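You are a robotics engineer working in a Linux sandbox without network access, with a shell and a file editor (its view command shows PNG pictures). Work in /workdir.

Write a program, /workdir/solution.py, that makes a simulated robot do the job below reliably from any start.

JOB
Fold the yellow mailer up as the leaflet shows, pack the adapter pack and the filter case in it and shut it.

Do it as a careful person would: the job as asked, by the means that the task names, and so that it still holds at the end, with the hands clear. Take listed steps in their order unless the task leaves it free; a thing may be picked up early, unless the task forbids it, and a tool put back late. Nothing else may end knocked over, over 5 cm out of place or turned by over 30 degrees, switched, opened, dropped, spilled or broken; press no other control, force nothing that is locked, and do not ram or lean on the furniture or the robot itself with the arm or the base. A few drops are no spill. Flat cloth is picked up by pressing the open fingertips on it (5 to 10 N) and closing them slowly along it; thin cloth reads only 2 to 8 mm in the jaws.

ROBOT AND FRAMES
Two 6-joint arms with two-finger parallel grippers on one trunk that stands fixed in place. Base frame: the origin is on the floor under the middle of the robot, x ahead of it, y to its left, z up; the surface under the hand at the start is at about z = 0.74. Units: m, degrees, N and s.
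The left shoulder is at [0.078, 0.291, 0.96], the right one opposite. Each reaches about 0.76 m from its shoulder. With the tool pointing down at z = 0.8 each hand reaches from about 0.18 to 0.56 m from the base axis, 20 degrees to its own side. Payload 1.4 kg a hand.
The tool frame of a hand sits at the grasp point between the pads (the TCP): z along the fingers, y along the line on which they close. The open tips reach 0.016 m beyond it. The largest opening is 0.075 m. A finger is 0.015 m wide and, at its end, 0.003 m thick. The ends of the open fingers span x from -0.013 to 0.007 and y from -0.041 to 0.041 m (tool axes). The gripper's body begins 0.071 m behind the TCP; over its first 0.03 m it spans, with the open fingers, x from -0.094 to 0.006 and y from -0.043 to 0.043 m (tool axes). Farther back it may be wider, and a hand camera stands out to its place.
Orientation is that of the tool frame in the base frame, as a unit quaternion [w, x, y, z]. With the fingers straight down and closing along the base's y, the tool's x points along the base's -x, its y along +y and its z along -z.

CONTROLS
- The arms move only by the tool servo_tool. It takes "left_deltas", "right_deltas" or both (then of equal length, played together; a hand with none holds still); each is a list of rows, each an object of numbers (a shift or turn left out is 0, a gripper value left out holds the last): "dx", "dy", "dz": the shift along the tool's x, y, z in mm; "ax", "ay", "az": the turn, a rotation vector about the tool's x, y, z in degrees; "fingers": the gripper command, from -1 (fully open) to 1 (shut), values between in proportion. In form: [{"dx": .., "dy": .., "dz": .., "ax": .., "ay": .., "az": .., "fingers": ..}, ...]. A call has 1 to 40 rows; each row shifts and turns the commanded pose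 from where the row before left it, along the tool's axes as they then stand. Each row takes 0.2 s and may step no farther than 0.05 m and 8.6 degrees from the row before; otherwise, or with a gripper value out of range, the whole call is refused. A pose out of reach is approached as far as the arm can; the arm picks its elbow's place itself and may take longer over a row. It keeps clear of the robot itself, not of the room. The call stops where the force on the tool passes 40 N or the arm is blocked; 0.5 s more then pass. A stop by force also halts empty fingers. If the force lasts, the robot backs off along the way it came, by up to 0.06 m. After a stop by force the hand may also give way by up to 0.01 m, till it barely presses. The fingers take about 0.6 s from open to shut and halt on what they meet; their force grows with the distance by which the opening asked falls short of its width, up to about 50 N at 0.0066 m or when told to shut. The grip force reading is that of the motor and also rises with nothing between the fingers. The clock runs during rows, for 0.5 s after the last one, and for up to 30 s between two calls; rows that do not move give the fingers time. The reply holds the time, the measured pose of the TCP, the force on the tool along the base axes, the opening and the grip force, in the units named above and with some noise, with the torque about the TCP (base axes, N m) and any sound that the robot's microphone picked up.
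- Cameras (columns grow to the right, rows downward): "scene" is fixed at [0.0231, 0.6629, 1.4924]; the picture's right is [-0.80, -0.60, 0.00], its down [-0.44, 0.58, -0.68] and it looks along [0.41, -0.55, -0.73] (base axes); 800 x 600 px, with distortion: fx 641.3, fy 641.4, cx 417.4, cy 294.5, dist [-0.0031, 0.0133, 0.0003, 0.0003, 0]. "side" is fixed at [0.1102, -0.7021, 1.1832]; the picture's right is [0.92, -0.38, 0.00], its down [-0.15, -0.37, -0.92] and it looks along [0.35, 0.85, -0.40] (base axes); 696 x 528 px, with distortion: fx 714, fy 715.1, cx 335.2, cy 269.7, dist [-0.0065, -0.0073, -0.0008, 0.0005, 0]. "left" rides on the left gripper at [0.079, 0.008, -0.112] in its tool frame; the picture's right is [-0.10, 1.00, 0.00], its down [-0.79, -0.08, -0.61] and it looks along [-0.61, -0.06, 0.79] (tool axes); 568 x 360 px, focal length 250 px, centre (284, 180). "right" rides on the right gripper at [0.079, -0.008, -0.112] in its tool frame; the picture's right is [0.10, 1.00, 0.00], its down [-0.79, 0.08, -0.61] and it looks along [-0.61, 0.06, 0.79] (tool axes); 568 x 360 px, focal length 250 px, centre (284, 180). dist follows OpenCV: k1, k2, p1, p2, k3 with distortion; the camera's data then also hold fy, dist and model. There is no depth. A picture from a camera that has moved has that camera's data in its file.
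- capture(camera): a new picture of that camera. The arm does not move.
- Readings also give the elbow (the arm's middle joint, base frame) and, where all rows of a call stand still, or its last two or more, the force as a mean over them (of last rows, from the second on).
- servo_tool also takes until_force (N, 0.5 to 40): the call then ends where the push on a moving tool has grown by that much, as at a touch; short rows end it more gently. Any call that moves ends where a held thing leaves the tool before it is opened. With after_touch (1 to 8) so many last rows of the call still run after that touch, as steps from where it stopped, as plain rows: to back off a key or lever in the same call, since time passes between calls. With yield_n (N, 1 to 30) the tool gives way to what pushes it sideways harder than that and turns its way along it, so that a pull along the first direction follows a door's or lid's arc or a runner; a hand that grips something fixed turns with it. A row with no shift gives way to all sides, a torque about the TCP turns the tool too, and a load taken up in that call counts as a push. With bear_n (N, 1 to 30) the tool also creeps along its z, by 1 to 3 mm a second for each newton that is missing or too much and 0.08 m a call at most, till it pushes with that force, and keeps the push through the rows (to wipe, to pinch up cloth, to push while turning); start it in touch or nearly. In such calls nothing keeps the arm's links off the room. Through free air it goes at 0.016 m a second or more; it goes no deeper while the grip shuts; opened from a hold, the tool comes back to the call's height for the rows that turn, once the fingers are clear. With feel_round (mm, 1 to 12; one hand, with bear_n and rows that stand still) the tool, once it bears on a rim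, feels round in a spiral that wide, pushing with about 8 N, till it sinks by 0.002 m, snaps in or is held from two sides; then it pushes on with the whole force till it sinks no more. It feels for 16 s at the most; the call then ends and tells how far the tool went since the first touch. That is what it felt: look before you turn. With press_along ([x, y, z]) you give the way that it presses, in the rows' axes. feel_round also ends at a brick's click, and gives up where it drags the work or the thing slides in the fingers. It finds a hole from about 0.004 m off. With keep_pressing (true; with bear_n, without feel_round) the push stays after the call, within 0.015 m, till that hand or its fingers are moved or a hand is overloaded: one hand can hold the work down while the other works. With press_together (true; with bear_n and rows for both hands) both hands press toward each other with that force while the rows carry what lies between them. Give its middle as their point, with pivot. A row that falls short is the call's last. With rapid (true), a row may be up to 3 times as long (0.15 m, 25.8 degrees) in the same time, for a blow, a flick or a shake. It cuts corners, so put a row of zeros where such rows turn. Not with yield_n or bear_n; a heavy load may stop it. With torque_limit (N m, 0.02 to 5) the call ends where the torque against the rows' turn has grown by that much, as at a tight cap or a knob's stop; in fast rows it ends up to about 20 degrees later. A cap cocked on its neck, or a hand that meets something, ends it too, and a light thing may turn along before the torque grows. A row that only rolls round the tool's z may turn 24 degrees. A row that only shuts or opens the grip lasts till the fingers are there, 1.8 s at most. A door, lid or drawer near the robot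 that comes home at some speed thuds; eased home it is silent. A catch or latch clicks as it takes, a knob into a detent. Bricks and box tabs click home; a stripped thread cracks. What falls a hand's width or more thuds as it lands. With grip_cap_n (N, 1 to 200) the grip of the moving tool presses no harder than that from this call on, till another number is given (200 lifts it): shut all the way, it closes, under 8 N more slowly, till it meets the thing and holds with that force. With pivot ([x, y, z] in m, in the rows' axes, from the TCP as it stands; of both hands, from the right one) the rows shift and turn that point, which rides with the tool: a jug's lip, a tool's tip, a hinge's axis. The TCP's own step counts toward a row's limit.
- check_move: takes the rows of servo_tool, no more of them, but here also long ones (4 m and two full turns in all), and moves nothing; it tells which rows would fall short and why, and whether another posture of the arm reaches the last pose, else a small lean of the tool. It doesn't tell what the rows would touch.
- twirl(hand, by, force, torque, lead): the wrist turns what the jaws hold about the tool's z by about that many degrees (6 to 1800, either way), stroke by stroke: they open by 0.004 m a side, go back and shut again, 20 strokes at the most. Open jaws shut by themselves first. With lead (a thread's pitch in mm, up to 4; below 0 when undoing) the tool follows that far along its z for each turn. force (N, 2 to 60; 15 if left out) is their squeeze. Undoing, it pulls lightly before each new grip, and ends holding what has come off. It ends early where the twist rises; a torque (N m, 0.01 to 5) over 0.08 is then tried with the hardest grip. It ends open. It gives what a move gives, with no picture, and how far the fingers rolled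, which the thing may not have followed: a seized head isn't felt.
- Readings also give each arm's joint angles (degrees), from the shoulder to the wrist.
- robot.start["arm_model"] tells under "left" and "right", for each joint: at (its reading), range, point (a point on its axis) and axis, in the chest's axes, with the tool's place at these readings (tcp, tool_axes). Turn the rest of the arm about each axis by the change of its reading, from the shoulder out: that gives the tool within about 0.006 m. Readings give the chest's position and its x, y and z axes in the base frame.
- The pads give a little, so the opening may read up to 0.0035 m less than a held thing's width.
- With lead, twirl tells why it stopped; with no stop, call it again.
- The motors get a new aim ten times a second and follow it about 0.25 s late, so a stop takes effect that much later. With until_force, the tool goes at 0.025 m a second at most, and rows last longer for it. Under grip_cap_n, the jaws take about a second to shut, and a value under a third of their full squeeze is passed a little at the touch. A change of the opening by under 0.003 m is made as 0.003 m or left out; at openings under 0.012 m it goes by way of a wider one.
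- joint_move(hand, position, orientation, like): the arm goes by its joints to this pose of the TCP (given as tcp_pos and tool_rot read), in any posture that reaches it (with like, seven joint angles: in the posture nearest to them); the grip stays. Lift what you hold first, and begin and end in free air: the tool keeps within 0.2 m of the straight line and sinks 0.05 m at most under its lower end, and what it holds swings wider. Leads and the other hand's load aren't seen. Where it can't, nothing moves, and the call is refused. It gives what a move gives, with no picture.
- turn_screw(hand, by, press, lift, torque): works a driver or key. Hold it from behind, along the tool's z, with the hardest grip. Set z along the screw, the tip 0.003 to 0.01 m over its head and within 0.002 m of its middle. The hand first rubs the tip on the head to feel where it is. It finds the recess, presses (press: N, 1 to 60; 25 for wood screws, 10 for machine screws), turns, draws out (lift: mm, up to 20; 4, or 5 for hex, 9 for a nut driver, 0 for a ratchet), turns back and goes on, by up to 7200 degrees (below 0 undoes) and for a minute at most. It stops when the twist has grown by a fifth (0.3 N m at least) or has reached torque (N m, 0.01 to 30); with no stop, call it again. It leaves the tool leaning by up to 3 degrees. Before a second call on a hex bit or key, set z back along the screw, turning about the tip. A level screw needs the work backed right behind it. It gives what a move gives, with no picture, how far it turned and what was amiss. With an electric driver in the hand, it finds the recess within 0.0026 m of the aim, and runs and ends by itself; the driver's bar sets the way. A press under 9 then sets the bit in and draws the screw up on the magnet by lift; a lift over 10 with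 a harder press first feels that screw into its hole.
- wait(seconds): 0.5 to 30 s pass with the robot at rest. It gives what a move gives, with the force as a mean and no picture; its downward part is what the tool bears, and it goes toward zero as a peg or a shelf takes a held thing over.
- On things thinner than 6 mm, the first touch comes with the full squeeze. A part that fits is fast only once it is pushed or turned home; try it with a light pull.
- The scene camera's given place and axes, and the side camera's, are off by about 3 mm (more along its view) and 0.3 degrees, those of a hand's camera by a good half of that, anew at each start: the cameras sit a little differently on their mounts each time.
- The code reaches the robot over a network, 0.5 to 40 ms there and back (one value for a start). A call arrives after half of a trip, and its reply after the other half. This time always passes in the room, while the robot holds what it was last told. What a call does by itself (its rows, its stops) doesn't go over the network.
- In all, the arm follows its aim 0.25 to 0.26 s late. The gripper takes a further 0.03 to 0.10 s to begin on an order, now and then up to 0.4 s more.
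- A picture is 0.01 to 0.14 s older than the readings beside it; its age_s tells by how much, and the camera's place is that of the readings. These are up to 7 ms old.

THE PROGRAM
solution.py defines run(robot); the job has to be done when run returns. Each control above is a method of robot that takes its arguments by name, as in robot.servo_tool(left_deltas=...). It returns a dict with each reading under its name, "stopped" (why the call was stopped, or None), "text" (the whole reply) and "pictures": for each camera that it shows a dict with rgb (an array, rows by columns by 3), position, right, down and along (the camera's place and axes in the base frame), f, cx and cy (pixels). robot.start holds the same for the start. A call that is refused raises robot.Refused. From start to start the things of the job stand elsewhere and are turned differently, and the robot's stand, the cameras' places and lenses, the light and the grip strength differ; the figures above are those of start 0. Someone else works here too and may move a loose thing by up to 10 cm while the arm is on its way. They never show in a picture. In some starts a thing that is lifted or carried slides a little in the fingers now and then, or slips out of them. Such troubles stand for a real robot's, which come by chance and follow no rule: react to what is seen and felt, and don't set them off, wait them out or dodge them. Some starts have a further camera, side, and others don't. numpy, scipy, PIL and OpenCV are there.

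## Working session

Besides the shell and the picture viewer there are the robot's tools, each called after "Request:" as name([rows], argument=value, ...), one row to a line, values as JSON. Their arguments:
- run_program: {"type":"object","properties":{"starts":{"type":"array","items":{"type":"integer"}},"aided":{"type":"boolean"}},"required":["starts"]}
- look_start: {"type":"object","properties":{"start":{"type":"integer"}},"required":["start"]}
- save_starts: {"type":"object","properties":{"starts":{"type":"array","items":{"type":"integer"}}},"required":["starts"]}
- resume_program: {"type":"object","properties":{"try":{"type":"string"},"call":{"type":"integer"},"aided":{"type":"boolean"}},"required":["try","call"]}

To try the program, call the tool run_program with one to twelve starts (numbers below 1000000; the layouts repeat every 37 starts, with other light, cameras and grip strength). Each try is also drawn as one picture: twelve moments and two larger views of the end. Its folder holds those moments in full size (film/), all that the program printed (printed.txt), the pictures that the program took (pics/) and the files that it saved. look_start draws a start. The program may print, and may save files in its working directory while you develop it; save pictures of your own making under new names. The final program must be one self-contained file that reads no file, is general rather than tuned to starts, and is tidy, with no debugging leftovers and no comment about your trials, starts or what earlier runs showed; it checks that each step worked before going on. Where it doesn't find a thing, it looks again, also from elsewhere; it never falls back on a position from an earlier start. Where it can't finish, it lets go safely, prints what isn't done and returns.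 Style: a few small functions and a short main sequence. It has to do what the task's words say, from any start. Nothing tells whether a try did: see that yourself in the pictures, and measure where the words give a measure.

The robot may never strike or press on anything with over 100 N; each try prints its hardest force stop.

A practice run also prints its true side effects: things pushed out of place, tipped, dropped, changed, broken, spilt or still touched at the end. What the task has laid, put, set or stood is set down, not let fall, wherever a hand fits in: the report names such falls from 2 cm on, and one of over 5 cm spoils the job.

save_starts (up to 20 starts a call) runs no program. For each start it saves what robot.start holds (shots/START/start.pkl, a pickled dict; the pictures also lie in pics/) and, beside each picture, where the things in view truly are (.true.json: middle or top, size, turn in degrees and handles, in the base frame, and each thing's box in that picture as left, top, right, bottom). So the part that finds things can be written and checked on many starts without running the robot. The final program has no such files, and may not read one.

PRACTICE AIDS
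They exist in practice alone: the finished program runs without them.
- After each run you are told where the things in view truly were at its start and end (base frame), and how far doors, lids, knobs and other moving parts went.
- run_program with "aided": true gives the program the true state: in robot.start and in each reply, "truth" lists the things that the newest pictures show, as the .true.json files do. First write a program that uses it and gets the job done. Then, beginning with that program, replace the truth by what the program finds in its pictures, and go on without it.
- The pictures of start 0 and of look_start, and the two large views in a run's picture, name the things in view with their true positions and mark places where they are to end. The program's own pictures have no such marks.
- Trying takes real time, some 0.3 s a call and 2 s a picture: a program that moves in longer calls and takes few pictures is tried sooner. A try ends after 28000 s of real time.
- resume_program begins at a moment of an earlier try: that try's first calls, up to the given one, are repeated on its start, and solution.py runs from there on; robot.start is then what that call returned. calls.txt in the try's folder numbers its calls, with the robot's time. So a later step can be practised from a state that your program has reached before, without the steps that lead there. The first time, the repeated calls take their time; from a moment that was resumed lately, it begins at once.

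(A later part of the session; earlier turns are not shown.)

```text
truly, at the end (base frame, m): yellow mailer middle [0.413, 0.141, 0.741], turned -78.0 degrees; adapter pack middle [0.4, 0.177, 0.752], turned 102.0 degrees; yellow mailer inside top [0.417, 0.142, 0.743], turned -78.0 degrees; filter case middle [0.421, 0.109, 0.751], turned 12.0 degrees; yellow mailer right wall top middle [0.43, 0.058, 0.803], turned to 82.3 degrees (shut 90.0, open 0.0); yellow mailer left wall top middle [0.396, 0.225, 0.803], turned to 83.2 degrees (shut 90.0, open 0.0); yellow mailer right front ear middle [0.399, 0.052, 0.771], turned to 89.5 degrees (shut 90.0, open 0.0); yellow mailer left front ear middle [0.365, 0.218, 0.771], turned to 89.5 degrees (shut 90.0, open 0.0); yellow mailer right outer wall middle [0.431, 0.055, 0.772], turned to 89.6 degrees (shut 90.0, open 0.0); yellow mailer right lid wing middle [0.429, 0.067, 0.778], turned to 93.7 degrees (shut 90.0, open 0.0); yellow mailer right inner wall middle [0.43, 0.062, 0.773], turned to 96.9 degrees (shut 90.0, open 0.0); yellow mailer left outer wall middle [0.396, 0.228, 0.772], turned to 89.6 degrees (shut 90.0, open 0.0); yellow mailer left lid wing middle [0.399, 0.217, 0.778], turned to 89.0 degrees (shut 90.0, open 0.0); yellow mailer left inner wall middle [0.397, 0.221, 0.773], turned to 96.0 degrees (shut 90.0, open 0.0); yellow mailer right back ear middle [0.461, 0.064, 0.77], turned to 89.5 degrees (shut 90.0, open 0.0); yellow mailer left back ear middle [0.427, 0.231, 0.77], turned to 89.5 degrees (shut 90.0, open 0.0)
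truly, parts that move: yellow mailer right front ear turns from 90 (shut) to 0 (open) degrees: -0 at the start, -11.4 to 144.5 on the way, 89.5 at the end; yellow mailer right inner wall turns from 90 (shut) to 0 (open) degrees: 0 at the start, 0 to 105.2 on the way, 96.9 at the end; yellow mailer right wall top turns from 90 (shut) to 0 (open) degrees: 0 at the start, -0.6 to 99.3 on the way, 82.3 at the end; yellow mailer right outer wall turns from 90 (shut) to 0 (open) degrees: -0 at the start, -0.1 to 90.4 on the way, 89.6 at the end; yellow mailer front wall turns from 90 (shut) to 0 (open) degrees: 0 at the start, 0 to 140.4 on the way, 89.2 at the end; yellow mailer right back ear turns from 90 (shut) to 0 (open) degrees: 0 at the start, -53.5 to 140.5 on the way, 89.5 at the end; yellow mailer left inner wall turns from 90 (shut) to 0 (open) degrees: 0 at the start, 0 to 110.5 on the way, 96 at the end; yellow mailer left wall top turns from 90 (shut) to 0 (open) degrees: 0 at the start, -0.3 to 99 on the way, 83.2 at the end
  solved 2.4 [5, 5] [410.2  12.6   7. ] [411.  13.   7.]
slide the mailer within reach x2
  solved 1.6 [5, 5] [393.8 138.2  11.9] [396. 138.  12.]
pack the filter case: the filter case is not in the fingers
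pack the filter case x2
fold the right lid wing x2

start 1132: the program ran to its end; ended at 190 s after 153 calls; force stops 0; side effects: none; picture: runs/099_start1132/film.png
truly, at the start (base frame, m): yellow mailer middle [0.467, 0.064, 0.741], turned -21.0 degrees; adapter pack middle [0.551, -0.239, 0.753], turned -69.0 degrees; yellow mailer inside top [0.468, 0.067, 0.743], turned -21.0 degrees; filter case middle [0.466, -0.271, 0.752], turned -69.0 degrees; goods tray middle [0.508, -0.255, 0.746], turned -69.0 degrees; yellow mailer left lid wing middle [0.435, 0.261, 0.741], turned to 0.0 degrees (shut 90.0, open 0.0); yellow mailer front wall middle [0.436, -0.017, 0.741], turned to 0.0 degrees (shut 90.0, open 0.0); yellow mailer left front ear middle [0.334, 0.022, 0.741], turned to -0.0 degrees (shut 90.0, open 0.0); yellow mailer tuck flap middle [0.556, 0.301, 0.741], turned to -0.0 degrees (shut 90.0, open 0.0); yellow mailer right front ear middle [0.539, -0.055, 0.741], turned to -0.0 degrees (shut 90.0, open 0.0); yellow mailer left back ear middle [0.394, 0.183, 0.741], turned to 0.0 degrees (shut 90.0, open 0.0); yellow mailer lid middle [0.528, 0.225, 0.741], turned to -0.0 degrees (shut 90.0, open 0.0); yellow mailer left outer wall middle [0.355, 0.106, 0.741], turned to -0.0 degrees (shut 90.0, open 0.0); yellow mailer left wall top middle [0.324, 0.118, 0.741], turned to 0.0 degrees (shut 90.0, open 0.0); yellow mailer left inner wall middle [0.293, 0.13, 0.741], turned to 0.0 degrees (shut 90.0, open 0.0); yellow mailer right outer wall middle [0.578, 0.022, 0.741], turned to -0.0 degrees (shut 90.0, open 0.0)
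truly, at the end (base frame, m): yellow mailer middle [0.432, 0.102, 0.742], turned -22.0 degrees; adapter pack middle [0.551, -0.239, 0.753], turned -69.0 degrees; yellow mailer inside top [0.433, 0.105, 0.743], turned -22.0 degrees; filter case middle [0.466, -0.271, 0.752], turned -69.0 degrees; yellow mailer left back ear middle [0.362, 0.222, 0.742], turned to 0.0 degrees (shut 90.0, open 0.0); yellow mailer front wall middle [0.399, 0.021, 0.742], turned to 0.1 degrees (shut 90.0, open 0.0); yellow mailer left wall top middle [0.29, 0.159, 0.742], turned to -0.0 degrees (shut 90.0, open 0.0); yellow mailer left outer wall middle [0.321, 0.147, 0.742], turned to 0.2 degrees (shut 90.0, open 0.0); yellow mailer left inner wall middle [0.259, 0.172, 0.742], turned to -0.0 degrees (shut 90.0, open 0.0); yellow mailer left lid wing middle [0.405, 0.299, 0.742], turned to 0.0 degrees (shut 90.0, open 0.0); yellow mailer right front ear middle [0.501, -0.019, 0.742], turned to 0.0 degrees (shut 90.0, open 0.0); yellow mailer left front ear middle [0.298, 0.064, 0.742], turned to 0.0 degrees (shut 90.0, open 0.0); yellow mailer back wall middle [0.465, 0.182, 0.741], turned to 0.0 degrees (shut 90.0, open 0.0); yellow mailer lid middle [0.497, 0.261, 0.742], turned to 0.0 degrees (shut 90.0, open 0.0); yellow mailer right outer wall middle [0.542, 0.057, 0.742], turned to 0.0 degrees (shut 90.0, open 0.0); yellow mailer right wall top middle [0.573, 0.044, 0.742], turned to 0.0 degrees (shut 90.0, open 0.0)
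truly, parts that move: yellow mailer left lid wing turns from 90 (shut) to 0 (open) degrees: 0 at the start, 0 to 0 on the way, 0 at the end; yellow mailer front wall turns from 90 (shut) to 0 (open) degrees: 0 at the start, 0 to 0.1 on the way, 0.1 at the end; yellow mailer left front ear turns from 90 (shut) to 0 (open) degrees: -0 at the start, -0 to -0 on the way, 0 at the end; yellow mailer tuck flap turns from 90 (shut) to 0 (open) degrees: -0 at the start, -0 to -0 on the way, -0 at the end; yellow mailer right front ear turns from 90 (shut) to 0 (open) degrees: -0 at the start, -0 to -0 on the way, 0 at the end; yellow mailer left back ear turns from 90 (shut) to 0 (open) degrees: 0 at the start, 0 to 0 on the way, 0 at the end; yellow mailer lid turns from 90 (shut) to 0 (open) degrees: -0 at the start, -0 to -0 on the way, 0 at the end; yellow mailer left outer wall turns from 90 (shut) to 0 (open) degrees: -0 at the start, -0 to 0.2 on the way, 0.2 at the end
egrees)
  !KEY 109 drag left  ow 1: the arm would meet the other arm; short by 0.016 m and 0.0 degrees)
  !KEY 110 drag left  ow 1: the arm would meet the other arm; short by 0.021 m and 1.0 degrees)
  !KEY 111 drag left  ow 1: the arm would meet the other arm; short by 0.02 m and 1.0 degrees)
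  !KEY 112 drag left  ow 1: the arm would meet the other arm; short by 0.021 m and 1.0 degrees)
  !KEY 113 drag left  ow 1: the arm would meet the other arm; short by 0.021 m and 1.0 degrees)
  !KEY 114 drag left  ow 1: the arm would meet the other arm; short by 0.021 m and 1.0 degrees)
  !KEY 115 drag left  ow 1: the arm would meet the other arm; short by 0.021 m and 1.0 degrees)
slide the mailer within reach: a pose is out of reach
  !KEY 122 drag left  ow 3: the arm would meet the other arm; short by 0.012 m and 0.0 degrees)
  !KEY 123 drag left  ow 1: the arm would meet the other arm; short by 0.012 m and 0.0 degrees)
  !KEY 124 drag left  ow 1: the arm would meet the other arm; short by 0.012 m and 0.0 degrees)
  !KEY 125 drag left  ow 1: the arm would meet the other arm; short by 0.012 m and 0.0 degrees)
  !KEY 126 drag left  ow 1: the arm would meet the other arm; short by 0.012 m and 0.0 degrees)
slide the mailer within reach: a pose is out of reach
  !KEY 133 drag left  ow 3: the arm would meet the other arm; short by 0.011 m and 0.0 degrees)
  !KEY 134 drag left  ow 1: the arm would meet the other arm; short by 0.011 m and 0.0 degrees)
  !KEY 135 drag left  ow 1: the arm would meet the other arm; short by 0.011 m and 0.0 degrees)
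  !KEY 136 drag left  ow 1: the arm would meet the other arm; short by 0.011 m and 0.0 degrees)
  !KEY 137 drag left  ow 1: the arm would meet the other arm; short by 0.011 m and 0.0 degrees)
slide the mailer within reach: a pose is out of reach
  !KEY 144 drag left  ow 3: the arm would meet the other arm; short by 0.012 m and 0.0 degrees)
  !KEY 145 drag left  ow 1: the arm would meet the other arm; short by 0.012 m and 0.0 degrees)
  !KEY 146 drag left  ow 1: the arm would meet the other arm; short by 0.012 m and 0.0 degrees)
  !KEY 147 drag left  ow 1: the arm would meet the other arm; short by 0.012 m and 0.0 degrees)
  !KEY 148 drag left  ow 1: the arm would meet the other arm; short by 0.012 m and 0.0 degrees)
slide the mailer within reach: a pose is out of reach
slide the mailer within reach x10
ENDED Failed('could not slide the mailer within reach') ['job:90', 'lay_out:1449', 'make_room:1443', 'achieve:97', 'achieve:1435']

start 1134: the program ran to its end; ended at 658 s after 313 calls; force stops 0; side effects: none; picture: runs/099_start1134/film.png
truly, at the start (base frame, m): yellow mailer middle [0.452, 0.284, 0.741], turned -98.0 degrees; adapter pack middle [0.433, -0.116, 0.753], turned -163.0 degrees; yellow mailer inside top [0.456, 0.284, 0.743], turned -98.0 degrees; filter case middle [0.407, -0.03, 0.752], turned -163.0 degrees; yellow mailer front wall middle [0.366, 0.297, 0.741], turned to 0.0 degrees (shut 90.0, open 0.0); yellow mailer right front ear middle [0.352, 0.188, 0.741], turned to -0.0 degrees (shut 90.0, open 0.0); yellow mailer right outer wall middle [0.435, 0.167, 0.741], turned to -0.0 degrees (shut 90.0, open 0.0); yellow mailer left front ear middle [0.383, 0.406, 0.741], turned to -0.0 degrees (shut 90.0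, open 0.0); yellow mailer right wall top middle [0.43, 0.133, 0.741], turned to 0.0 degrees (shut 90.0, open 0.0); yellow mailer right inner wall middle [0.425, 0.1, 0.741], turned to 0.0 degrees (shut 90.0, open 0.0); yellow mailer left outer wall middle [0.469, 0.402, 0.741], turned to -0.0 degrees (shut 90.0, open 0.0); yellow mailer back wall middle [0.538, 0.272, 0.741], turned to -0.0 degrees (shut 90.0, open 0.0); yellow mailer right back ear middle [0.521, 0.163, 0.741], turned to 0.0 degrees (shut 90.0, open 0.0); yellow mailer left wall top middle [0.474, 0.436, 0.741], turned to 0.0 degrees (shut 90.0, open 0.0); yellow mailer left inner wall middle [0.479, 0.469, 0.741], turned to 0.0 degrees (shut 90.0, open 0.0); yellow mailer left back ear middle [0.553, 0.381, 0.741], turned to 0.0 degrees (shut 90.0, open 0.0)
truly, at the end (base frame, m): yellow mailer middle [0.413, 0.148, 0.741], turned -81.0 degrees; adapter pack middle [0.406, 0.184, 0.752], turned 101.0 degrees; yellow mailer inside top [0.417, 0.149, 0.743], turned -81.0 degrees; filter case middle [0.425, 0.117, 0.751], turned -169.0 degrees; yellow mailer right wall top middle [0.427, 0.064, 0.803], turned to 83.6 degrees (shut 90.0, open 0.0); yellow mailer left wall top middle [0.4, 0.233, 0.803], turned to 82.5 degrees (shut 90.0, open 0.0); yellow mailer right front ear middle [0.395, 0.059, 0.771], turned to 89.5 degrees (shut 90.0, open 0.0); yellow mailer left front ear middle [0.368, 0.227, 0.771], turned to 89.5 degrees (shut 90.0, open 0.0); yellow mailer right outer wall middle [0.427, 0.061, 0.772], turned to 89.6 degrees (shut 90.0, open 0.0); yellow mailer right lid wing middle [0.426, 0.073, 0.778], turned to 91.0 degrees (shut 90.0, open 0.0); yellow mailer right inner wall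 middle [0.426, 0.068, 0.773], turned to 95.7 degrees (shut 90.0, open 0.0); yellow mailer left outer wall middle [0.399, 0.236, 0.772], turned to 89.6 degrees (shut 90.0, open 0.0); goods tray middle [0.42, -0.073, 0.746], turned -163.0 degrees; yellow mailer left lid wing middle [0.402, 0.222, 0.778], turned to 95.6 degrees (shut 90.0, open 0.0); yellow mailer left inner wall middle [0.4, 0.229, 0.773], turned to 96.8 degrees (shut 90.0, open 0.0); yellow mailer right back ear middle [0.457, 0.069, 0.77], turned to 89.5 degrees (shut 90.0, open 0.0)
truly, parts that move: yellow mailer front wall turns from 90 (shut) to 0 (open) degrees: 0 at the start, 0 to 140.2 on the way, 89.2 at the end; yellow mailer right front ear turns from 90 (shut) to 0 (open) degrees: -0 at the start, -11 to 143.7 on the way, 89.5 at the end; yellow mailer right outer wall turns from 90 (shut) to 0 (open) degrees: -0 at the start, -0.1 to 90.4 on the way, 89.6 at the end; yellow mailer left front ear turns from 90 (shut) to 0 (open) degrees: -0 at the start, -11 to 143.8 on the way, 89.5 at the end; yellow mailer right wall top turns from 90 (shut) to 0 (open) degrees: 0 at the start, -0.5 to 99.6 on the way, 83.6 at the end; yellow mailer right inner wall turns from 90 (shut) to 0 (open) degrees: 0 at the start, -0.1 to 106.1 on the way, 95.7 at the end; yellow mailer left outer wall turns from 90 (shut) to 0 (open) degrees: -0 at the start, -0.1 to 90.4 on the way, 89.6 at the end; yellow mailer back wall turns from 90 (shut) to 0 (open) degrees: -0 at the start, -0.2 to 153.6 on the way, 91.2 at the end
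  solved 3.8 [5, 5] [447.5 282.4  -8.2] [452. 284.  -8.]
slide the mailer within reach x2
  solved 4.3 [5, 5] [401.8 262.8   9.6] [405. 264.   9.]
pack the filter case: the filter case is not in the fingers
pack the filter case x2

start 1138: the program ran to its end; ended at 609 s after 297 calls; force stops 0; side effects: none; picture: runs/099_start1138/film.png
truly, at the start (base frame, m): yellow mailer middle [0.341, 0.097, 0.741], turned -92.0 degrees; adapter pack middle [0.437, -0.265, 0.753], turned 117.0 degrees; yellow mailer inside top [0.345, 0.097, 0.743], turned -92.0 degrees; filter case middle [0.517, -0.224, 0.752], turned 117.0 degrees; yellow mailer front wall middle [0.255, 0.1, 0.741], turned to 0.0 degrees (shut 90.0, open 0.0); yellow mailer right front ear middle [0.251, -0.009, 0.741], turned to -0.0 degrees (shut 90.0, open 0.0); yellow mailer right outer wall middle [0.336, -0.022, 0.741], turned to -0.0 degrees (shut 90.0, open 0.0); yellow mailer left front ear middle [0.26, 0.21, 0.741], turned to -0.0 degrees (shut 90.0, open 0.0); yellow mailer right wall top middle [0.335, -0.056, 0.741], turned to 0.0 degrees (shut 90.0, open 0.0); yellow mailer left outer wall middle [0.346, 0.216, 0.741], turned to -0.0 degrees (shut 90.0, open 0.0); yellow mailer back wall middle [0.428, 0.093, 0.741], turned to -0.0 degrees (shut 90.0, open 0.0); yellow mailer right inner wall middle [0.333, -0.089, 0.741], turned to 0.0 degrees (shut 90.0, open 0.0); yellow mailer right back ear middle [0.422, -0.017, 0.741], turned to 0.0 degrees (shut 90.0, open 0.0); yellow mailer left wall top middle [0.348, 0.249, 0.741], turned to 0.0 degrees (shut 90.0, open 0.0); yellow mailer left back ear middle [0.432, 0.203, 0.741], turned to 0.0 degrees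 (shut 90.0, open 0.0); yellow mailer left inner wall middle [0.349, 0.283, 0.741], turned to 0.0 degrees (shut 90.0, open 0.0)
truly, at the end (base frame, m): yellow mailer middle [0.423, 0.14, 0.741], turned -80.0 degrees; adapter pack middle [0.409, 0.172, 0.752], turned 102.0 degrees; yellow mailer inside top [0.427, 0.14, 0.743], turned -80.0 degrees; filter case middle [0.422, 0.102, 0.751], turned 103.0 degrees; yellow mailer left wall top middle [0.408, 0.223, 0.803], turned to 83.5 degrees (shut 90.0, open 0.0); yellow mailer right wall top middle [0.438, 0.056, 0.803], turned to 82.5 degrees (shut 90.0, open 0.0); yellow mailer left front ear middle [0.376, 0.218, 0.771], turned to 89.5 degrees (shut 90.0, open 0.0); yellow mailer right front ear middle [0.406, 0.05, 0.771], turned to 89.5 degrees (shut 90.0, open 0.0); yellow mailer left outer wall middle [0.407, 0.227, 0.772], turned to 89.6 degrees (shut 90.0, open 0.0); yellow mailer left lid wing middle [0.41, 0.216, 0.778], turned to 89.0 degrees (shut 90.0, open 0.0); yellow mailer right outer wall middle [0.438, 0.052, 0.772], turned to 89.6 degrees (shut 90.0, open 0.0); yellow mailer left inner wall middle [0.409, 0.22, 0.773], turned to 95.8 degrees (shut 90.0, open 0.0); yellow mailer right lid wing middle [0.437, 0.064, 0.778], turned to 90.7 degrees (shut 90.0, open 0.0); yellow mailer right inner wall middle [0.437, 0.059, 0.773], turned to 96.7 degrees (shut 90.0, open 0.0); yellow mailer left back ear middle [0.438, 0.229, 0.77], turned to 89.5 degrees (shut 90.0, open 0.0); yellow mailer right back ear middle [0.468, 0.061, 0.77], turned to 89.5 degrees (shut 90.0, open 0.0)
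truly, parts that move: yellow mailer front wall turns from 90 (shut) to 0 (open) degrees: 0 at the start, 0 to 139.8 on the way, 89.2 at the end; yellow mailer right front ear turns from 90 (shut) to 0 (open) degrees: -0 at the start, -10.2 to 141.7 on the way, 89.5 at the end; yellow mailer right outer wall turns from 90 (shut) to 0 (open) degrees: -0 at the start, -0 to 90.4 on the way, 89.6 at the end; yellow mailer left front ear turns from 90 (shut) to 0 (open) degrees: -0 at the start, -10.2 to 141.5 on the way, 89.5 at the end; yellow mailer right wall top turns from 90 (shut) to 0 (open) degrees: 0 at the start, -0.6 to 99.4 on the way, 82.5 at the end; yellow mailer left outer wall turns from 90 (shut) to 0 (open) degrees: -0 at the start, -0 to 90.4 on the way, 89.6 at the end; yellow mailer back wall turns from 90 (shut) to 0 (open) degrees: -0 at the start, -0.2 to 153.8 on the way, 91.2 at the end; yellow mailer right inner wall turns from 90 (shut) to 0 (open) degrees: 0 at the start, 0 to 105.9 on the way, 96.7 at the end
  solved 1.5 [5, 5] [337.2  98.   -2.4] [341.  97.  -2.]
slide the mailer within reach x2
  solved 1.6 [5, 5] [385.3 136.4   5.5] [391. 136.   5.]

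start 1143: the program ran to its end; ended at 630 s after 310 calls; force stops 0; side effects: none; picture: runs/099_start1143/film.png
truly, at the start (base frame, m): yellow mailer middle [0.301, 0.151, 0.741], turned -19.0 degrees; adapter pack middle [0.285, -0.273, 0.753], turned 26.0 degrees; yellow mailer inside top [0.302, 0.155, 0.743], turned -19.0 degrees; filter case middle [0.325, -0.353, 0.752], turned 26.0 degrees; yellow mailer front wall middle [0.272, 0.069, 0.741], turned to 0.0 degrees (shut 90.0, open 0.0); yellow mailer right front ear middle [0.377, 0.034, 0.741], turned to -0.0 degrees (shut 90.0, open 0.0); yellow mailer right outer wall middle [0.413, 0.112, 0.741], turned to -0.0 degrees (shut 90.0, open 0.0); yellow mailer right wall top middle [0.445, 0.101, 0.741], turned to 0.0 degrees (shut 90.0, open 0.0); yellow mailer back wall middle [0.33, 0.233, 0.741], turned to -0.0 degrees (shut 90.0, open 0.0); goods tray middle [0.305, -0.313, 0.746], turned 26.0 degrees; yellow mailer left front ear middle [0.169, 0.107, 0.741], turned to -0.0 degrees (shut 90.0, open 0.0); yellow mailer right back ear middle [0.433, 0.196, 0.741], turned to 0.0 degrees (shut 90.0, open 0.0); yellow mailer left outer wall middle [0.189, 0.19, 0.741], turned to -0.0 degrees (shut 90.0, open 0.0); yellow mailer right inner wall middle [0.477, 0.09, 0.741], turned to 0.0 degrees (shut 90.0, open 0.0); yellow mailer left wall top middle [0.157, 0.202, 0.741], turned to -0.0 degrees (shut 90.0, open 0.0); yellow mailer left back ear middle [0.226, 0.268, 0.741], turned to 0.0 degrees (shut 90.0, open 0.0)
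truly, at the end (base frame, m): yellow mailer middle [0.393, 0.132, 0.741], turned -81.0 degrees; adapter pack middle [0.386, 0.168, 0.752], turned 99.0 degrees; yellow mailer inside top [0.397, 0.132, 0.743], turned -81.0 degrees; filter case middle [0.393, 0.098, 0.751], turned 99.0 degrees; yellow mailer right wall top middle [0.406, 0.047, 0.803], turned to 82.0 degrees (shut 90.0, open 0.0); yellow mailer left wall top middle [0.38, 0.216, 0.803], turned to 83.4 degrees (shut 90.0, open 0.0); yellow mailer right front ear middle [0.375, 0.043, 0.771], turned to 89.5 degrees (shut 90.0, open 0.0); yellow mailer left front ear middle [0.348, 0.211, 0.771], turned to 89.5 degrees (shut 90.0, open 0.0); yellow mailer right outer wall middle [0.407, 0.044, 0.772], turned to 89.6 degrees (shut 90.0, open 0.0); yellow mailer left outer wall middle [0.379, 0.219, 0.772], turned to 89.6 degrees (shut 90.0, open 0.0); yellow mailer right lid wing middle [0.406, 0.056, 0.778], turned to 91.7 degrees (shut 90.0, open 0.0); yellow mailer left lid wing middle [0.381, 0.208, 0.778], turned to 89.0 degrees (shut 90.0, open 0.0); yellow mailer right inner wall middle [0.406, 0.051, 0.773], turned to 97.3 degrees (shut 90.0, open 0.0); yellow mailer left inner wall middle [0.38, 0.212, 0.773], turned to 95.9 degrees (shut 90.0, open 0.0); yellow mailer right back ear middle [0.437, 0.052, 0.77], turned to 89.5 degrees (shut 90.0, open 0.0); yellow mailer left back ear middle [0.41, 0.221, 0.77], turned to 89.5 degrees (shut 90.0, open 0.0)
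truly, parts that move: yellow mailer front wall turns from 90 (shut) to 0 (open) degrees: 0 at the start, 0 to 141 on the way, 89.2 at the end; yellow mailer right front ear turns from 90 (shut) to 0 (open) degrees: -0 at the start, -12.7 to 144.3 on the way, 89.5 at the end; yellow mailer right outer wall turns from 90 (shut) to 0 (open) degrees: -0 at the start, -0 to 90.4 on the way, 89.6 at the end; yellow mailer right wall top turns from 90 (shut) to 0 (open) degrees: 0 at the start, -0.6 to 99.4 on the way, 82 at the end; yellow mailer back wall turns from 90 (shut) to 0 (open) degrees: -0 at the start, -0.2 to 154.1 on the way, 91.2 at the end; yellow mailer left front ear turns from 90 (shut) to 0 (open) degrees: -0 at the start, -12.7 to 141.5 on the way, 89.5 at the end; yellow mailer right back ear turns from 90 (shut) to 0 (open) degrees: 0 at the start, -51.5 to 138.5 on the way, 89.5 at the end; yellow mailer left outer wall turns from 90 (shut) to 0 (open) degrees: -0 at the start, -0 to 90.4 on the way, 89.6 at the end
  solved 2.7 [5, 5] [306.7 150.6  70.7] [301. 151.  71.]
slide the mailer within reach x3
  solved 2.0 [5, 5] [334.5 142.9  14. ] [329. 144.  14.]
  !STOP 301 shut_lid stopped in row 4 (left hand): the held thing left the tool; the commanded pose is now the measured o
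```

```bash
cd /workdir && ls && wc -l src/*.py && cat src/a_model.py src/c_arms.py
```

```text
__pycache__
blank0.py
build.py
cal1.pkl
cal1.py
cal2.py
cal3.py
cal34.pkl
cal4.py
caps.pkl
caps.py
core.py
dev.py
dev2.py
dry.py
dry2.py
env.py
feas.py
feas2.py
feas3.py
final.py
geo.py
gv.py
kin.py
lab.py
lib0.py
log.pkl
marks
marks.pkl
old
p1.py
p10.py
p11.py
p12.py
p13.py
p14.py
p15.py
p16.py
p17.py
p18.py
p2.py
p3.py
p4.py
p5.py
p6.py
p7.py
p8.py
p9.py
pics
plan.py
runs
shots
sight34.pkl
sol_dev.py
solution.py
sp.npy
src
start0
state.pkl
stiff.py
stubs.py
sub.py
t1.py
t2.py
t_cal.py
t_cmp.py
t_col.py
t_f0.py
t_f15.py
t_f15b.py
t_find.py
t_good.py
t_good2.py
t_good3.py
t_lid.py
t_loc.py
t_map.py
t_sur.py
t_view.py
t_yel.py
tab.py
top.py
tp.py
v
  178 src/a_model.py
  225 src/b_see.py
  274 src/c_arms.py
   82 src/d_look.py
  124 src/e_place.py
  235 src/f_fold.py
  203 src/g_pack.py
   96 src/h_lid.py
   84 src/i_main.py
 1501 total
import re

import cv2
import numpy as np
from scipy.ndimage import map_coordinates
from scipy.optimize import least_squares

X, Y, Z = np.eye(3)
TABLE = 740.0
CARD = 2.6
YELLOW = 0.54


class Failed(Exception):
    """A step that did not work."""


# ---------------------------------------------------------------- geometry

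def turn(axis, degrees):
    return cv2.Rodrigues(np.radians(np.asarray(axis, float) * degrees))[0]


def rotvec(R):
    return np.degrees(cv2.Rodrigues(R)[0].ravel())


def pose(p=(0, 0, 0), R=np.eye(3)):
    T = np.eye(4)
    T[:3, :3], T[:3, 3] = R, p
    return T


def inv(T):
    return pose(-T[:3, :3].T @ T[:3, 3], T[:3, :3].T)


def apply(T, points):
    return np.asarray(points, float) @ T[:3, :3].T + T[:3, 3]


def shift(v):
    """The pose for a shift and a rotation vector."""
    return pose(v[:3], turn(v[3:], 1))


def unshift(T):
    return np.r_[T[:3, 3], rotvec(T[:3, :3])]


def on_table(x, y, yaw):
    return pose((x, y, TABLE), turn(Z, yaw))


def place_of(T):
    return np.array([T[0, 3], T[1, 3], np.degrees(np.arctan2(T[1, 0], T[0, 0]))])


def wrap(degrees, period=360):
    return (degrees + period / 2) % period - period / 2


def way(degrees):
    return np.array([np.cos(np.radians(degrees)), np.sin(np.radians(degrees))])


def about(point, axis, degrees):
    R = turn(axis, degrees)
    return pose(point - R @ point, R)


WORLD = on_table(0, 0, 0)


# ---------------------------------------------------------------- the blank
# Mailer frame: origin under the middle of the floor, x towards the lid, y to the left.

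def whole(half):
    return half + [(x, -y) for x, y in half[::-1]]


def cut_panels():
    """name: (parent, a point on the crease, way out from the crease, outline)"""
    ear = [(59, 85), (59, 133), (63, 137.7), (99.5, 137.7), (113.8, 113), (115.5, 85)]
    panels = {
        'floor': (None, None, None, whole([(-56.5, 88.2), (56.5, 88.2)])),
        'front wall': ('floor', (-56.5, 0), -X,
                       whole([(-106.5, 1), (-109.7, 7.8), (-117.6, 11), (-117.6, 85), (-56.5, 85)])),
        'back wall': ('floor', (56.5, 0), X, whole([(56.5, 85), (117.5, 85)])),
        'lid': ('back wall', (117.5, 0), X, whole([(117.5, 77.3), (227.3, 77.3)])),
        'tuck flap': ('lid', (227.3, 0), X,
                      whole([(227.3, 72.7), (262, 72.6), (272.5, 69.2), (279, 62.7), (282.1, 53)]))}
    for side, s in (('left', 1), ('right', -1)):
        for name, parent, crease, outline in (
                ('front ear', 'front wall', 85, [(-x, y) for x, y in ear]),
                ('back ear', 'back wall', 85, ear),
                ('outer wall', 'floor', 88.2, [(-57.5, 88.2), (-57.5, 149.3), (57.5, 149.3), (57.5, 88.2)]),
                ('wall top', f'{side} outer wall', 149.3, [(-54, 149.3), (-53.8, 156.2), (53.8, 156.2), (54, 149.3)]),
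                ('inner wall', f'{side} wall top', 156.2, [(-53.8, 156.2), (-51, 215.9), (51, 215.9), (53.8, 156.2)]),
                ('lid wing', 'lid', 77.3, [(119.5, 77.3), (122.5, 88.5), (128, 98.3), (138.7, 110.2), (152.4, 120.4),
                                           (168, 129.3), (202.5, 129.3), (220.7, 77.3)])):
            panels[f'{side} {name}'] = (parent, (0, s * crease), s * Y, [(x, s * y) for x, y in outline])
    return panels


PANELS = cut_panels()
NAMES = list(PANELS)
WALLS = ['front wall', 'back wall']
BOX = {name: 82 if 'top' in name else 98 if 'inner' in name else 90 for name in NAMES if 'wall' in name or 'ear' in name}
VERTEX = np.array([(x, y, 0) for panel in PANELS.values() for x, y in panel[3]])
VERTEX_OWNER = np.array([i for i, panel in enumerate(PANELS.values()) for _ in panel[3]])
VERTEX_ENDS = np.flatnonzero(np.diff(VERTEX_OWNER)) + 1
CORNER = np.array([125, 225])


def flat_map():
    """The panel at each place of the flat blank, in half millimetres; -1 beside it."""
    labels = np.full((900, 820), -1, np.int8)
    for i, (_, _, _, outline) in enumerate(PANELS.values()):
        cv2.fillPoly(labels, [np.round((outline + CORNER) * 32).astype(np.int32)], i, shift=4)
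    return labels


LABELS = flat_map()


def panel_at(points):
    u, v = np.round((points[:, :2] + CORNER) * 2).astype(int).T
    return LABELS[v.clip(0, 899), u.clip(0, 819)]


def rim_points():
    """Points round each panel: panel, place, outward normal, and whether the card is cut there."""
    rows = []
    for i, (_, _, _, outline) in enumerate(PANELS.values()):
        P = np.c_[outline, np.zeros(len(outline))]
        Q = np.roll(P, -1, 0)
        sense = np.sign(np.cross(P, Q)[:, 2].sum())
        for a, b in zip(P, Q):
            length = np.linalg.norm(b - a)
            normal = sense * np.cross(b - a, Z) / length
            rows += [(i, *(a + (b - a) * t / length), *normal) for t in np.arange(3, length - 2.9, 4)]
    rows = np.array(rows)
    place, normal = rows[:, 1:4], rows[:, 4:]
    return rows[:, 0].astype(int), place, normal, panel_at(place + 0.8 * normal) < 0


OWNER, RIM, NORMAL, CUT = rim_points()


def panel_poses(fold):
    """Each panel's pose in the mailer frame; its own z = 0 is the middle of the card."""
    poses = {'floor': pose((0, 0, CARD / 2))}
    for name in NAMES[1:]:
        parent, point, out, _ = PANELS[name]
        poses[name] = poses[parent] @ about(np.r_[point, 0], (out[1], -out[0], 0), fold[name])
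    return np.array(list(poses.values()))


def carry(poses, owner, points):
    return np.einsum('nij,nj->ni', poses[owner, :3, :3], points) + poses[owner, :3, 3]


class Mailer:
    """Where the mailer lies and how far each crease is folded."""

    def __init__(self, frame, fold=None):
        self.frame = frame
        self.fold = dict(fold or dict.fromkeys(NAMES[1:], 0.0))

    def corners(self):
        return carry(self.frame @ panel_poses(self.fold), VERTEX_OWNER, VERTEX)

    def rim(self):
        """Points round all its panels, in its own frame."""
        return carry(panel_poses(self.fold), OWNER, RIM)


# ---------------------------------------------------------------- the arms

DOWN = np.diag([-1.0, 1, -1])
FLANGE = pose((166.3, 0, -44), np.array([[0, 0, 1.0], [0, 1, 0], [-1, 0, 0]]))
TIP = np.array([3.0, 0, 15])
ROOM = np.array([[-143, -83, 40, -82, 8, -112], [168, 113, 168, 82, 172, 112]])
STIFFNESS = np.array([350, 420, 160, 21, 21, 14.0])
OPEN = 75.0
AXES = 'dx', 'dy', 'dz', 'ax', 'ay', 'az', 'fingers'
SHORTFALL = r'(left|right) hand out of reach.*?row (\d+):.*?short by ([\d.]+) m and ([\d.]+) degrees'


def forward(s, q):
    """The tool's pose for the joint angles of the left (s = 1) or right (s = -1) arm."""
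    T = np.eye(4)
    for p, axis, angle in (((60, 300 * s, 960), -s * Z, q[0]), ((20, 0, 0), Y, q[1]), ((0, 0, 264), Y, q[2] - 90),
                           ((245, 0, 60), Y, q[3]), ((74, 0, 0), s * Z, q[4] - 90), ((0, 0, 0), -s * X, q[5])):
        T = T @ pose(p, turn(axis, angle))
    return T @ FLANGE


def joints(s, T):
    wrist = T @ inv(FLANGE)
    x, y, z = wrist[:3, 3] - (60, 300 * s, 960)
    swing = np.degrees(np.arctan2(y, x))
    R = turn(Z, -swing) @ wrist[:3, :3]
    aside = np.degrees(np.arcsin(np.clip(R[1, 0], -1, 1)))
    dip = wrap(np.degrees(np.arctan2(-R[2, 0], R[0, 0])) - 90) + 90
    R = (turn(Y, dip) @ turn(Z, aside)).T @ R
    r = np.hypot(x, y) - 20 - 74 * np.cos(np.radians(dip))
    h = z + 74 * np.sin(np.radians(dip))
    upper, fore = 264, np.hypot(245, 60)
    d = np.clip(np.hypot(r, h), 20, upper + fore - 0.01)
    shoulder = 90 - np.degrees(np.arctan2(h, r) + np.arccos((upper ** 2 + d * d - fore ** 2) / (2 * upper * d)))
    elbow = 180 - np.degrees(np.arccos((upper ** 2 + fore ** 2 - d * d) / (2 * upper * fore)) - np.arctan2(60, 245))
    return np.array([-s * swing, shoulder, elbow, dip - shoulder - elbow + 90, 90 + s * aside,
                     -s * np.degrees(np.arctan2(R[2, 1], R[1, 1]))])


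def within_reach(s, T, tip):
    """The joint angles that put the tip where this pose has it, with the tool leaning as little as may be."""
    def misfit(q):
        reached = forward(s, q)
        return np.r_[3 * (apply(reached, tip) - apply(T, tip)), rotvec(T[:3, :3].T @ reached[:3, :3])]

    q = joints(s, T)
    if (q == q.clip(*ROOM)).all():
        return q
    return least_squares(misfit, q.clip(ROOM[0] + 0.01, ROOM[1] - 0.01), bounds=ROOM, xtol=1e-4).x


def at(x, y, z, yaw=0, pitch=0, roll=0, gap=0, finger=0, push=0, fx=0, fy=0):
    """A stop of the left hand; the right hand takes its mirror image. The fingertips are at x, y, z:
    the middle between them, or the tip on the tool's +y (finger = 1) or -y (finger = -1) side.
    At yaw 0 the jaws close along y and the camera is on the -x side. pitch lowers the camera's side,
    roll lowers the -y side. gap is the opening, push the force downward, fx and fy that along x and y."""
    return np.array([x, y, z, yaw, pitch, roll, gap, finger, push, fx, fy], float)


def changed(stop, **values):
    names = 'x y z yaw pitch roll gap finger push fx fy'.split()
    return np.array([values.get(name, old) for name, old in zip(names, stop)], float)


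def above(stop, height):
    return changed(stop, z=stop[2] + height, push=0, fx=0, fy=0)


def behind(stop, distance):
    """The stop drawn back along the fingers."""
    return np.r_[stop[:3] - distance * tool_pose(stop)[:3, 2], stop[3:8], 0, 0, 0]


def carried(stop, T):
    """The stop, with its force, taken along by a rigid motion."""
    fx, fy, fz = T[:3, :3] @ (stop[9], stop[10], -stop[8])
    return changed(stop_of(T @ tool_pose(stop), stop[6], stop[7]), push=-fz, fx=fx, fy=fy)


def tool_pose(stop):
    R = turn(Z, stop[3]) @ turn(Y, -stop[4]) @ turn(X, stop[5]) @ DOWN
    return pose(stop[:3] - R @ (TIP + stop[7] * stop[6] / 2 * Y), R)


def stop_of(T, gap, finger):
    R = T[:3, :3] @ DOWN
    angles = np.degrees([np.arctan2(R[1, 0], R[0, 0]), np.arcsin(R[2, 0]), np.arctan2(R[2, 1], R[2, 2])])
    return at(*apply(T, TIP + finger * gap / 2 * Y), *angles, gap, finger)


class Hand:
    """One arm: what it was last told, and how its true poses differ from its readings."""
    DOUBT = np.array([1, 1, 1, 3, 3, 3, 15, 15, 15, 1, 1, 1, 1.5, 1.5, 1.5, 0.2, 0.2, 0.2])

    def __init__(self, name, reply):
        self.name, self.s = name, 1 if name == 'left' else -1
        self.mirror = np.array([1, self.s, 1, self.s, 1, self.s, 1, self.s, 1, 1, self.s])
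        self.set_errors(np.zeros(18))
        self.told = self.aim = self.reading(reply)
        self.gap = min(OPEN, reply[name + '_gripper_width'] * 1000)

    def set_errors(self, errors):
        """Six joint offsets, the shift of the arm's foot and that of the camera."""
        foot = pose((60, 300 * self.s, 900))
        self.errors, self.foot, self.mount = errors, foot @ shift(errors[6:12]) @ inv(foot), shift(errors[12:])

    def reading(self, reply):
        w, *v = reply[self.name + '_tool_rot']
        sine = np.linalg.norm(v)
        return pose(np.array(reply[self.name + '_tcp_pos']) * 1000,
                    turn(np.array(v) / sine, 2 * np.degrees(np.arctan2(sine, w))))

    def true(self, reading):
        return self.foot @ forward(self.s, joints(self.s, reading) + self.errors[:6])

    def place_camera(self, picture):
        picture.pose = self.true(picture.reading) @ self.mount @ picture.on_tool
        return picture

    def order(self, frame, stop):
        """What to tell the arm so that it comes to this stop and pushes as asked."""
        tip = TIP + stop[7] * stop[6] / 2 * Y
        q = within_reach(self.s, inv(self.foot) @ frame @ tool_pose(stop), tip)
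        if stop[8:].any():
            moved = np.array([apply(forward(self.s, q + 0.01 * e), tip) for e in np.eye(6)])
            levers = (moved - apply(forward(self.s, q), tip)) / np.radians(0.01) / 1000
            q = q + np.degrees(levers @ frame[:3, :3] @ (stop[9], stop[10], -stop[8]) / STIFFNESS)
        return forward(self.s, q - self.errors[:6])

    def path(self, frame, stops, speed):
        """Orders, one for each row, that lead through the stops."""
        stops = np.atleast_2d(stops) * self.mirror
        here = stop_of(inv(frame) @ self.true(self.told), self.gap, stops[0, 7])
        rows = []
        for there in stops:
            short = wrap(here[3] - there[3])
            for way_round in (short, short - 360 * np.sign(short)):
                here[3] = there[3] + way_round
                orders = [self.order(frame, stop) for stop in np.linspace(here, there, 9)]
                if abs(np.diff([joints(self.s, order)[5] for order in orders])).max() < 120:
                    break
            steps = np.array([unshift(inv(a) @ b) for a, b in zip(orders, orders[1:])])
            seconds = 8 * max(np.linalg.norm(steps[:, :3], axis=1).max() / speed,
                              np.linalg.norm(steps[:, 3:], axis=1).max() / 41, abs(there[6] - here[6]) / 800)
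            line = np.linspace(here, there, 2 + int(seconds / 0.2))[1:]
            rows += [(self.order(frame, stop), stop[6]) for stop in line]
            here = there.copy()
        return rows

    def row(self, order, gap):
        step = unshift(inv(self.told) @ order)
        step = np.round(step / max(1, np.linalg.norm(step[:3]) / 49.5, np.linalg.norm(step[3:]) / 8.55), 2)
        self.told, self.aim, self.gap = self.told @ shift(step), order, gap
        values = np.r_[step, np.clip(1 - 2 * gap / OPEN, -1, 1)]
        return dict(zip(AXES, values.tolist()))


class Cell:
    """The robot and what is known of the things before it."""

    def __init__(self, robot):
        self.robot, self.reply = robot, robot.start
        self.hands = self.left, self.right = Hand('left', self.reply), Hand('right', self.reply)
        self.mailer = Mailer(WORLD)
        self.table, self.clicks, self.locked, self.inside = None, 0, set(), {}

    @property
    def fold(self):
        return self.mailer.fold

    def other(self, hand):
        return self.right if hand is self.left else self.left

    def move(self, plans, speed=240, frame=None, may_slip=False, **options):
        """Lead each hand through its stops, given in the mailer frame unless another is named."""
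        frame = self.mailer.frame if frame is None else frame
        paths = {hand: hand.path(frame, stops, speed) for hand, stops in plans.items()}
        hitches = 0
        while any(paths.values()):
            count = min(40, max(map(len, paths.values())))
            done = self.send({hand: (path + [path[-1] if path else (hand.aim, hand.gap)] * count)[:count]
                              for hand, path in paths.items()}, options)
            stopped = self.reply['stopped']
            if stopped and not (may_slip and 'left the tool' in stopped):
                raise Failed(f'the arm stopped: {stopped}')
            paths = {hand: paths.get(hand, [])[done:] for hand in (self.hands if stopped else paths)}
            astray = [hand for hand, path in paths.items() if not path and abs(unshift(inv(hand.told) @ hand.aim)).max() > 1]
            if astray and hitches < 4:
                hitches += 1
                paths.update({hand: [(hand.aim, hand.gap)] for hand in astray})
        if any(abs(unshift(inv(hand.told) @ hand.aim)).max() > 10 for hand in plans):
            raise Failed('a pose is out of reach')

    def send(self, paths, options):
        """One call of rows. Keeps track of what each arm holds to afterwards, and gives the number of rows done."""
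        told = {hand: [hand.told] for hand in paths}
        rows = {hand.name + '_deltas': [] for hand in paths}
        for hand, path in paths.items():
            for order, gap in path:
                rows[hand.name + '_deltas'].append(hand.row(order, gap))
                told[hand].append(hand.told)
            done = len(path)
        self.reply = self.robot.servo_tool(**rows, **options)
        self.clicks += 'click' in str(self.reply.get('heard'))
        if self.reply['stopped']:
            for hand in self.hands:
                hand.told = hand.reading(self.reply)
            return int(re.search(r'row (\d+)|$', self.reply['stopped'])[1] or done)
        shortfalls = {name: [float(v) for v in values] for name, *values in re.findall(SHORTFALL, self.reply['text'])}
        done = min([done] + [int(values[0]) for values in shortfalls.values()])
        for hand, poses in told.items():
            _, metres, degrees = shortfalls.get(hand.name, (0, 0, 0))
            step = unshift(inv(poses[done - 1]) @ poses[done])
            length = np.linalg.norm(step[:3]) + 2 * np.linalg.norm(step[3:]) + 1e-6
            hand.told = poses[done - 1] @ shift(step * max(1 - (1000 * metres + 2 * degrees) / length, 0))
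        return done

    def can_reach(self, hand, stops, frame):
        """Ask the robot whether the hand can follow these stops."""
        orders = [order for order, _ in hand.path(frame, stops, 240)]
        orders = [hand.told] + orders[::-1 - len(orders) // 40][::-1]
        rows = [dict(zip(AXES, unshift(inv(a) @ b).tolist())) for a, b in zip(orders, orders[1:])]
        return 'fall short' not in self.robot.check_move(**{hand.name + '_deltas': rows})['text']

    def wait(self, seconds):
        self.reply = self.robot.wait(seconds=seconds)

    def gap(self, hand):
        return min(OPEN, self.reply[hand.name + '_gripper_width'] * 1000)

    def tip(self, hand, finger=0, frame=None):
        """Where the hand's fingertips are, in the terms of its stops."""
        T = inv(self.mailer.frame if frame is None else frame) @ hand.true(hand.reading(self.reply))
        return stop_of(T, self.gap(hand), finger * hand.s) * hand.mirror

    def look(self, hand):
        """A picture from the hand's camera, with the camera's true pose. The hand rests in free air,
        so its reading also shows whether the track of its orders has been lost."""
        picture = Picture(self.robot.capture(camera=hand.name)['pictures'][hand.name])
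        picture.reading = hand.reading(self.reply)
        if abs(unshift(inv(hand.told) @ picture.reading)).max() > 5:
            hand.told = picture.reading
        picture.on_tool = inv(picture.reading) @ picture.pose
        return hand.place_camera(picture)


def park(cell, *hands):
    """Take these hands out of the way, to their own sides."""
    middle = 0.8 * cell.mailer.frame[1, 3]
    cell.move({hand: [at(340, 330 + hand.s * middle, 200, gap=hand.gap)] for hand in hands}, frame=WORLD)


def back_off(cell):
    """Let go of the card and draw both hands back and up."""
    for hand in cell.hands:
        here = cell.tip(hand, frame=WORLD)
        here = changed(here, gap=min(OPEN, here[6] + 20))
        back = behind(here, np.clip(220 - here[2], 0, 70))
        stops = [here, here, back, changed(back, z=max(back[2], 200))]
        for _ in range(3):
            try:
                cell.move({hand: stops}, speed=120, frame=WORLD, may_slip=True)
                break
            except Failed:
                stops = stops[-1:]


def press(cell, hand, stop, height=40, frame=None):
    """Come down on the flat card and push on it. Gives the height at which the finger feels it."""
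    cell.move({hand: [above(stop, height), above(stop, 8)]}, frame=frame)
    cell.move({hand: [above(stop, 0), above(stop, 0), stop, stop]}, speed=50, frame=frame)
    return np.clip(cell.tip(hand, stop[7], frame)[2], CARD - 5, CARD + 2)
```

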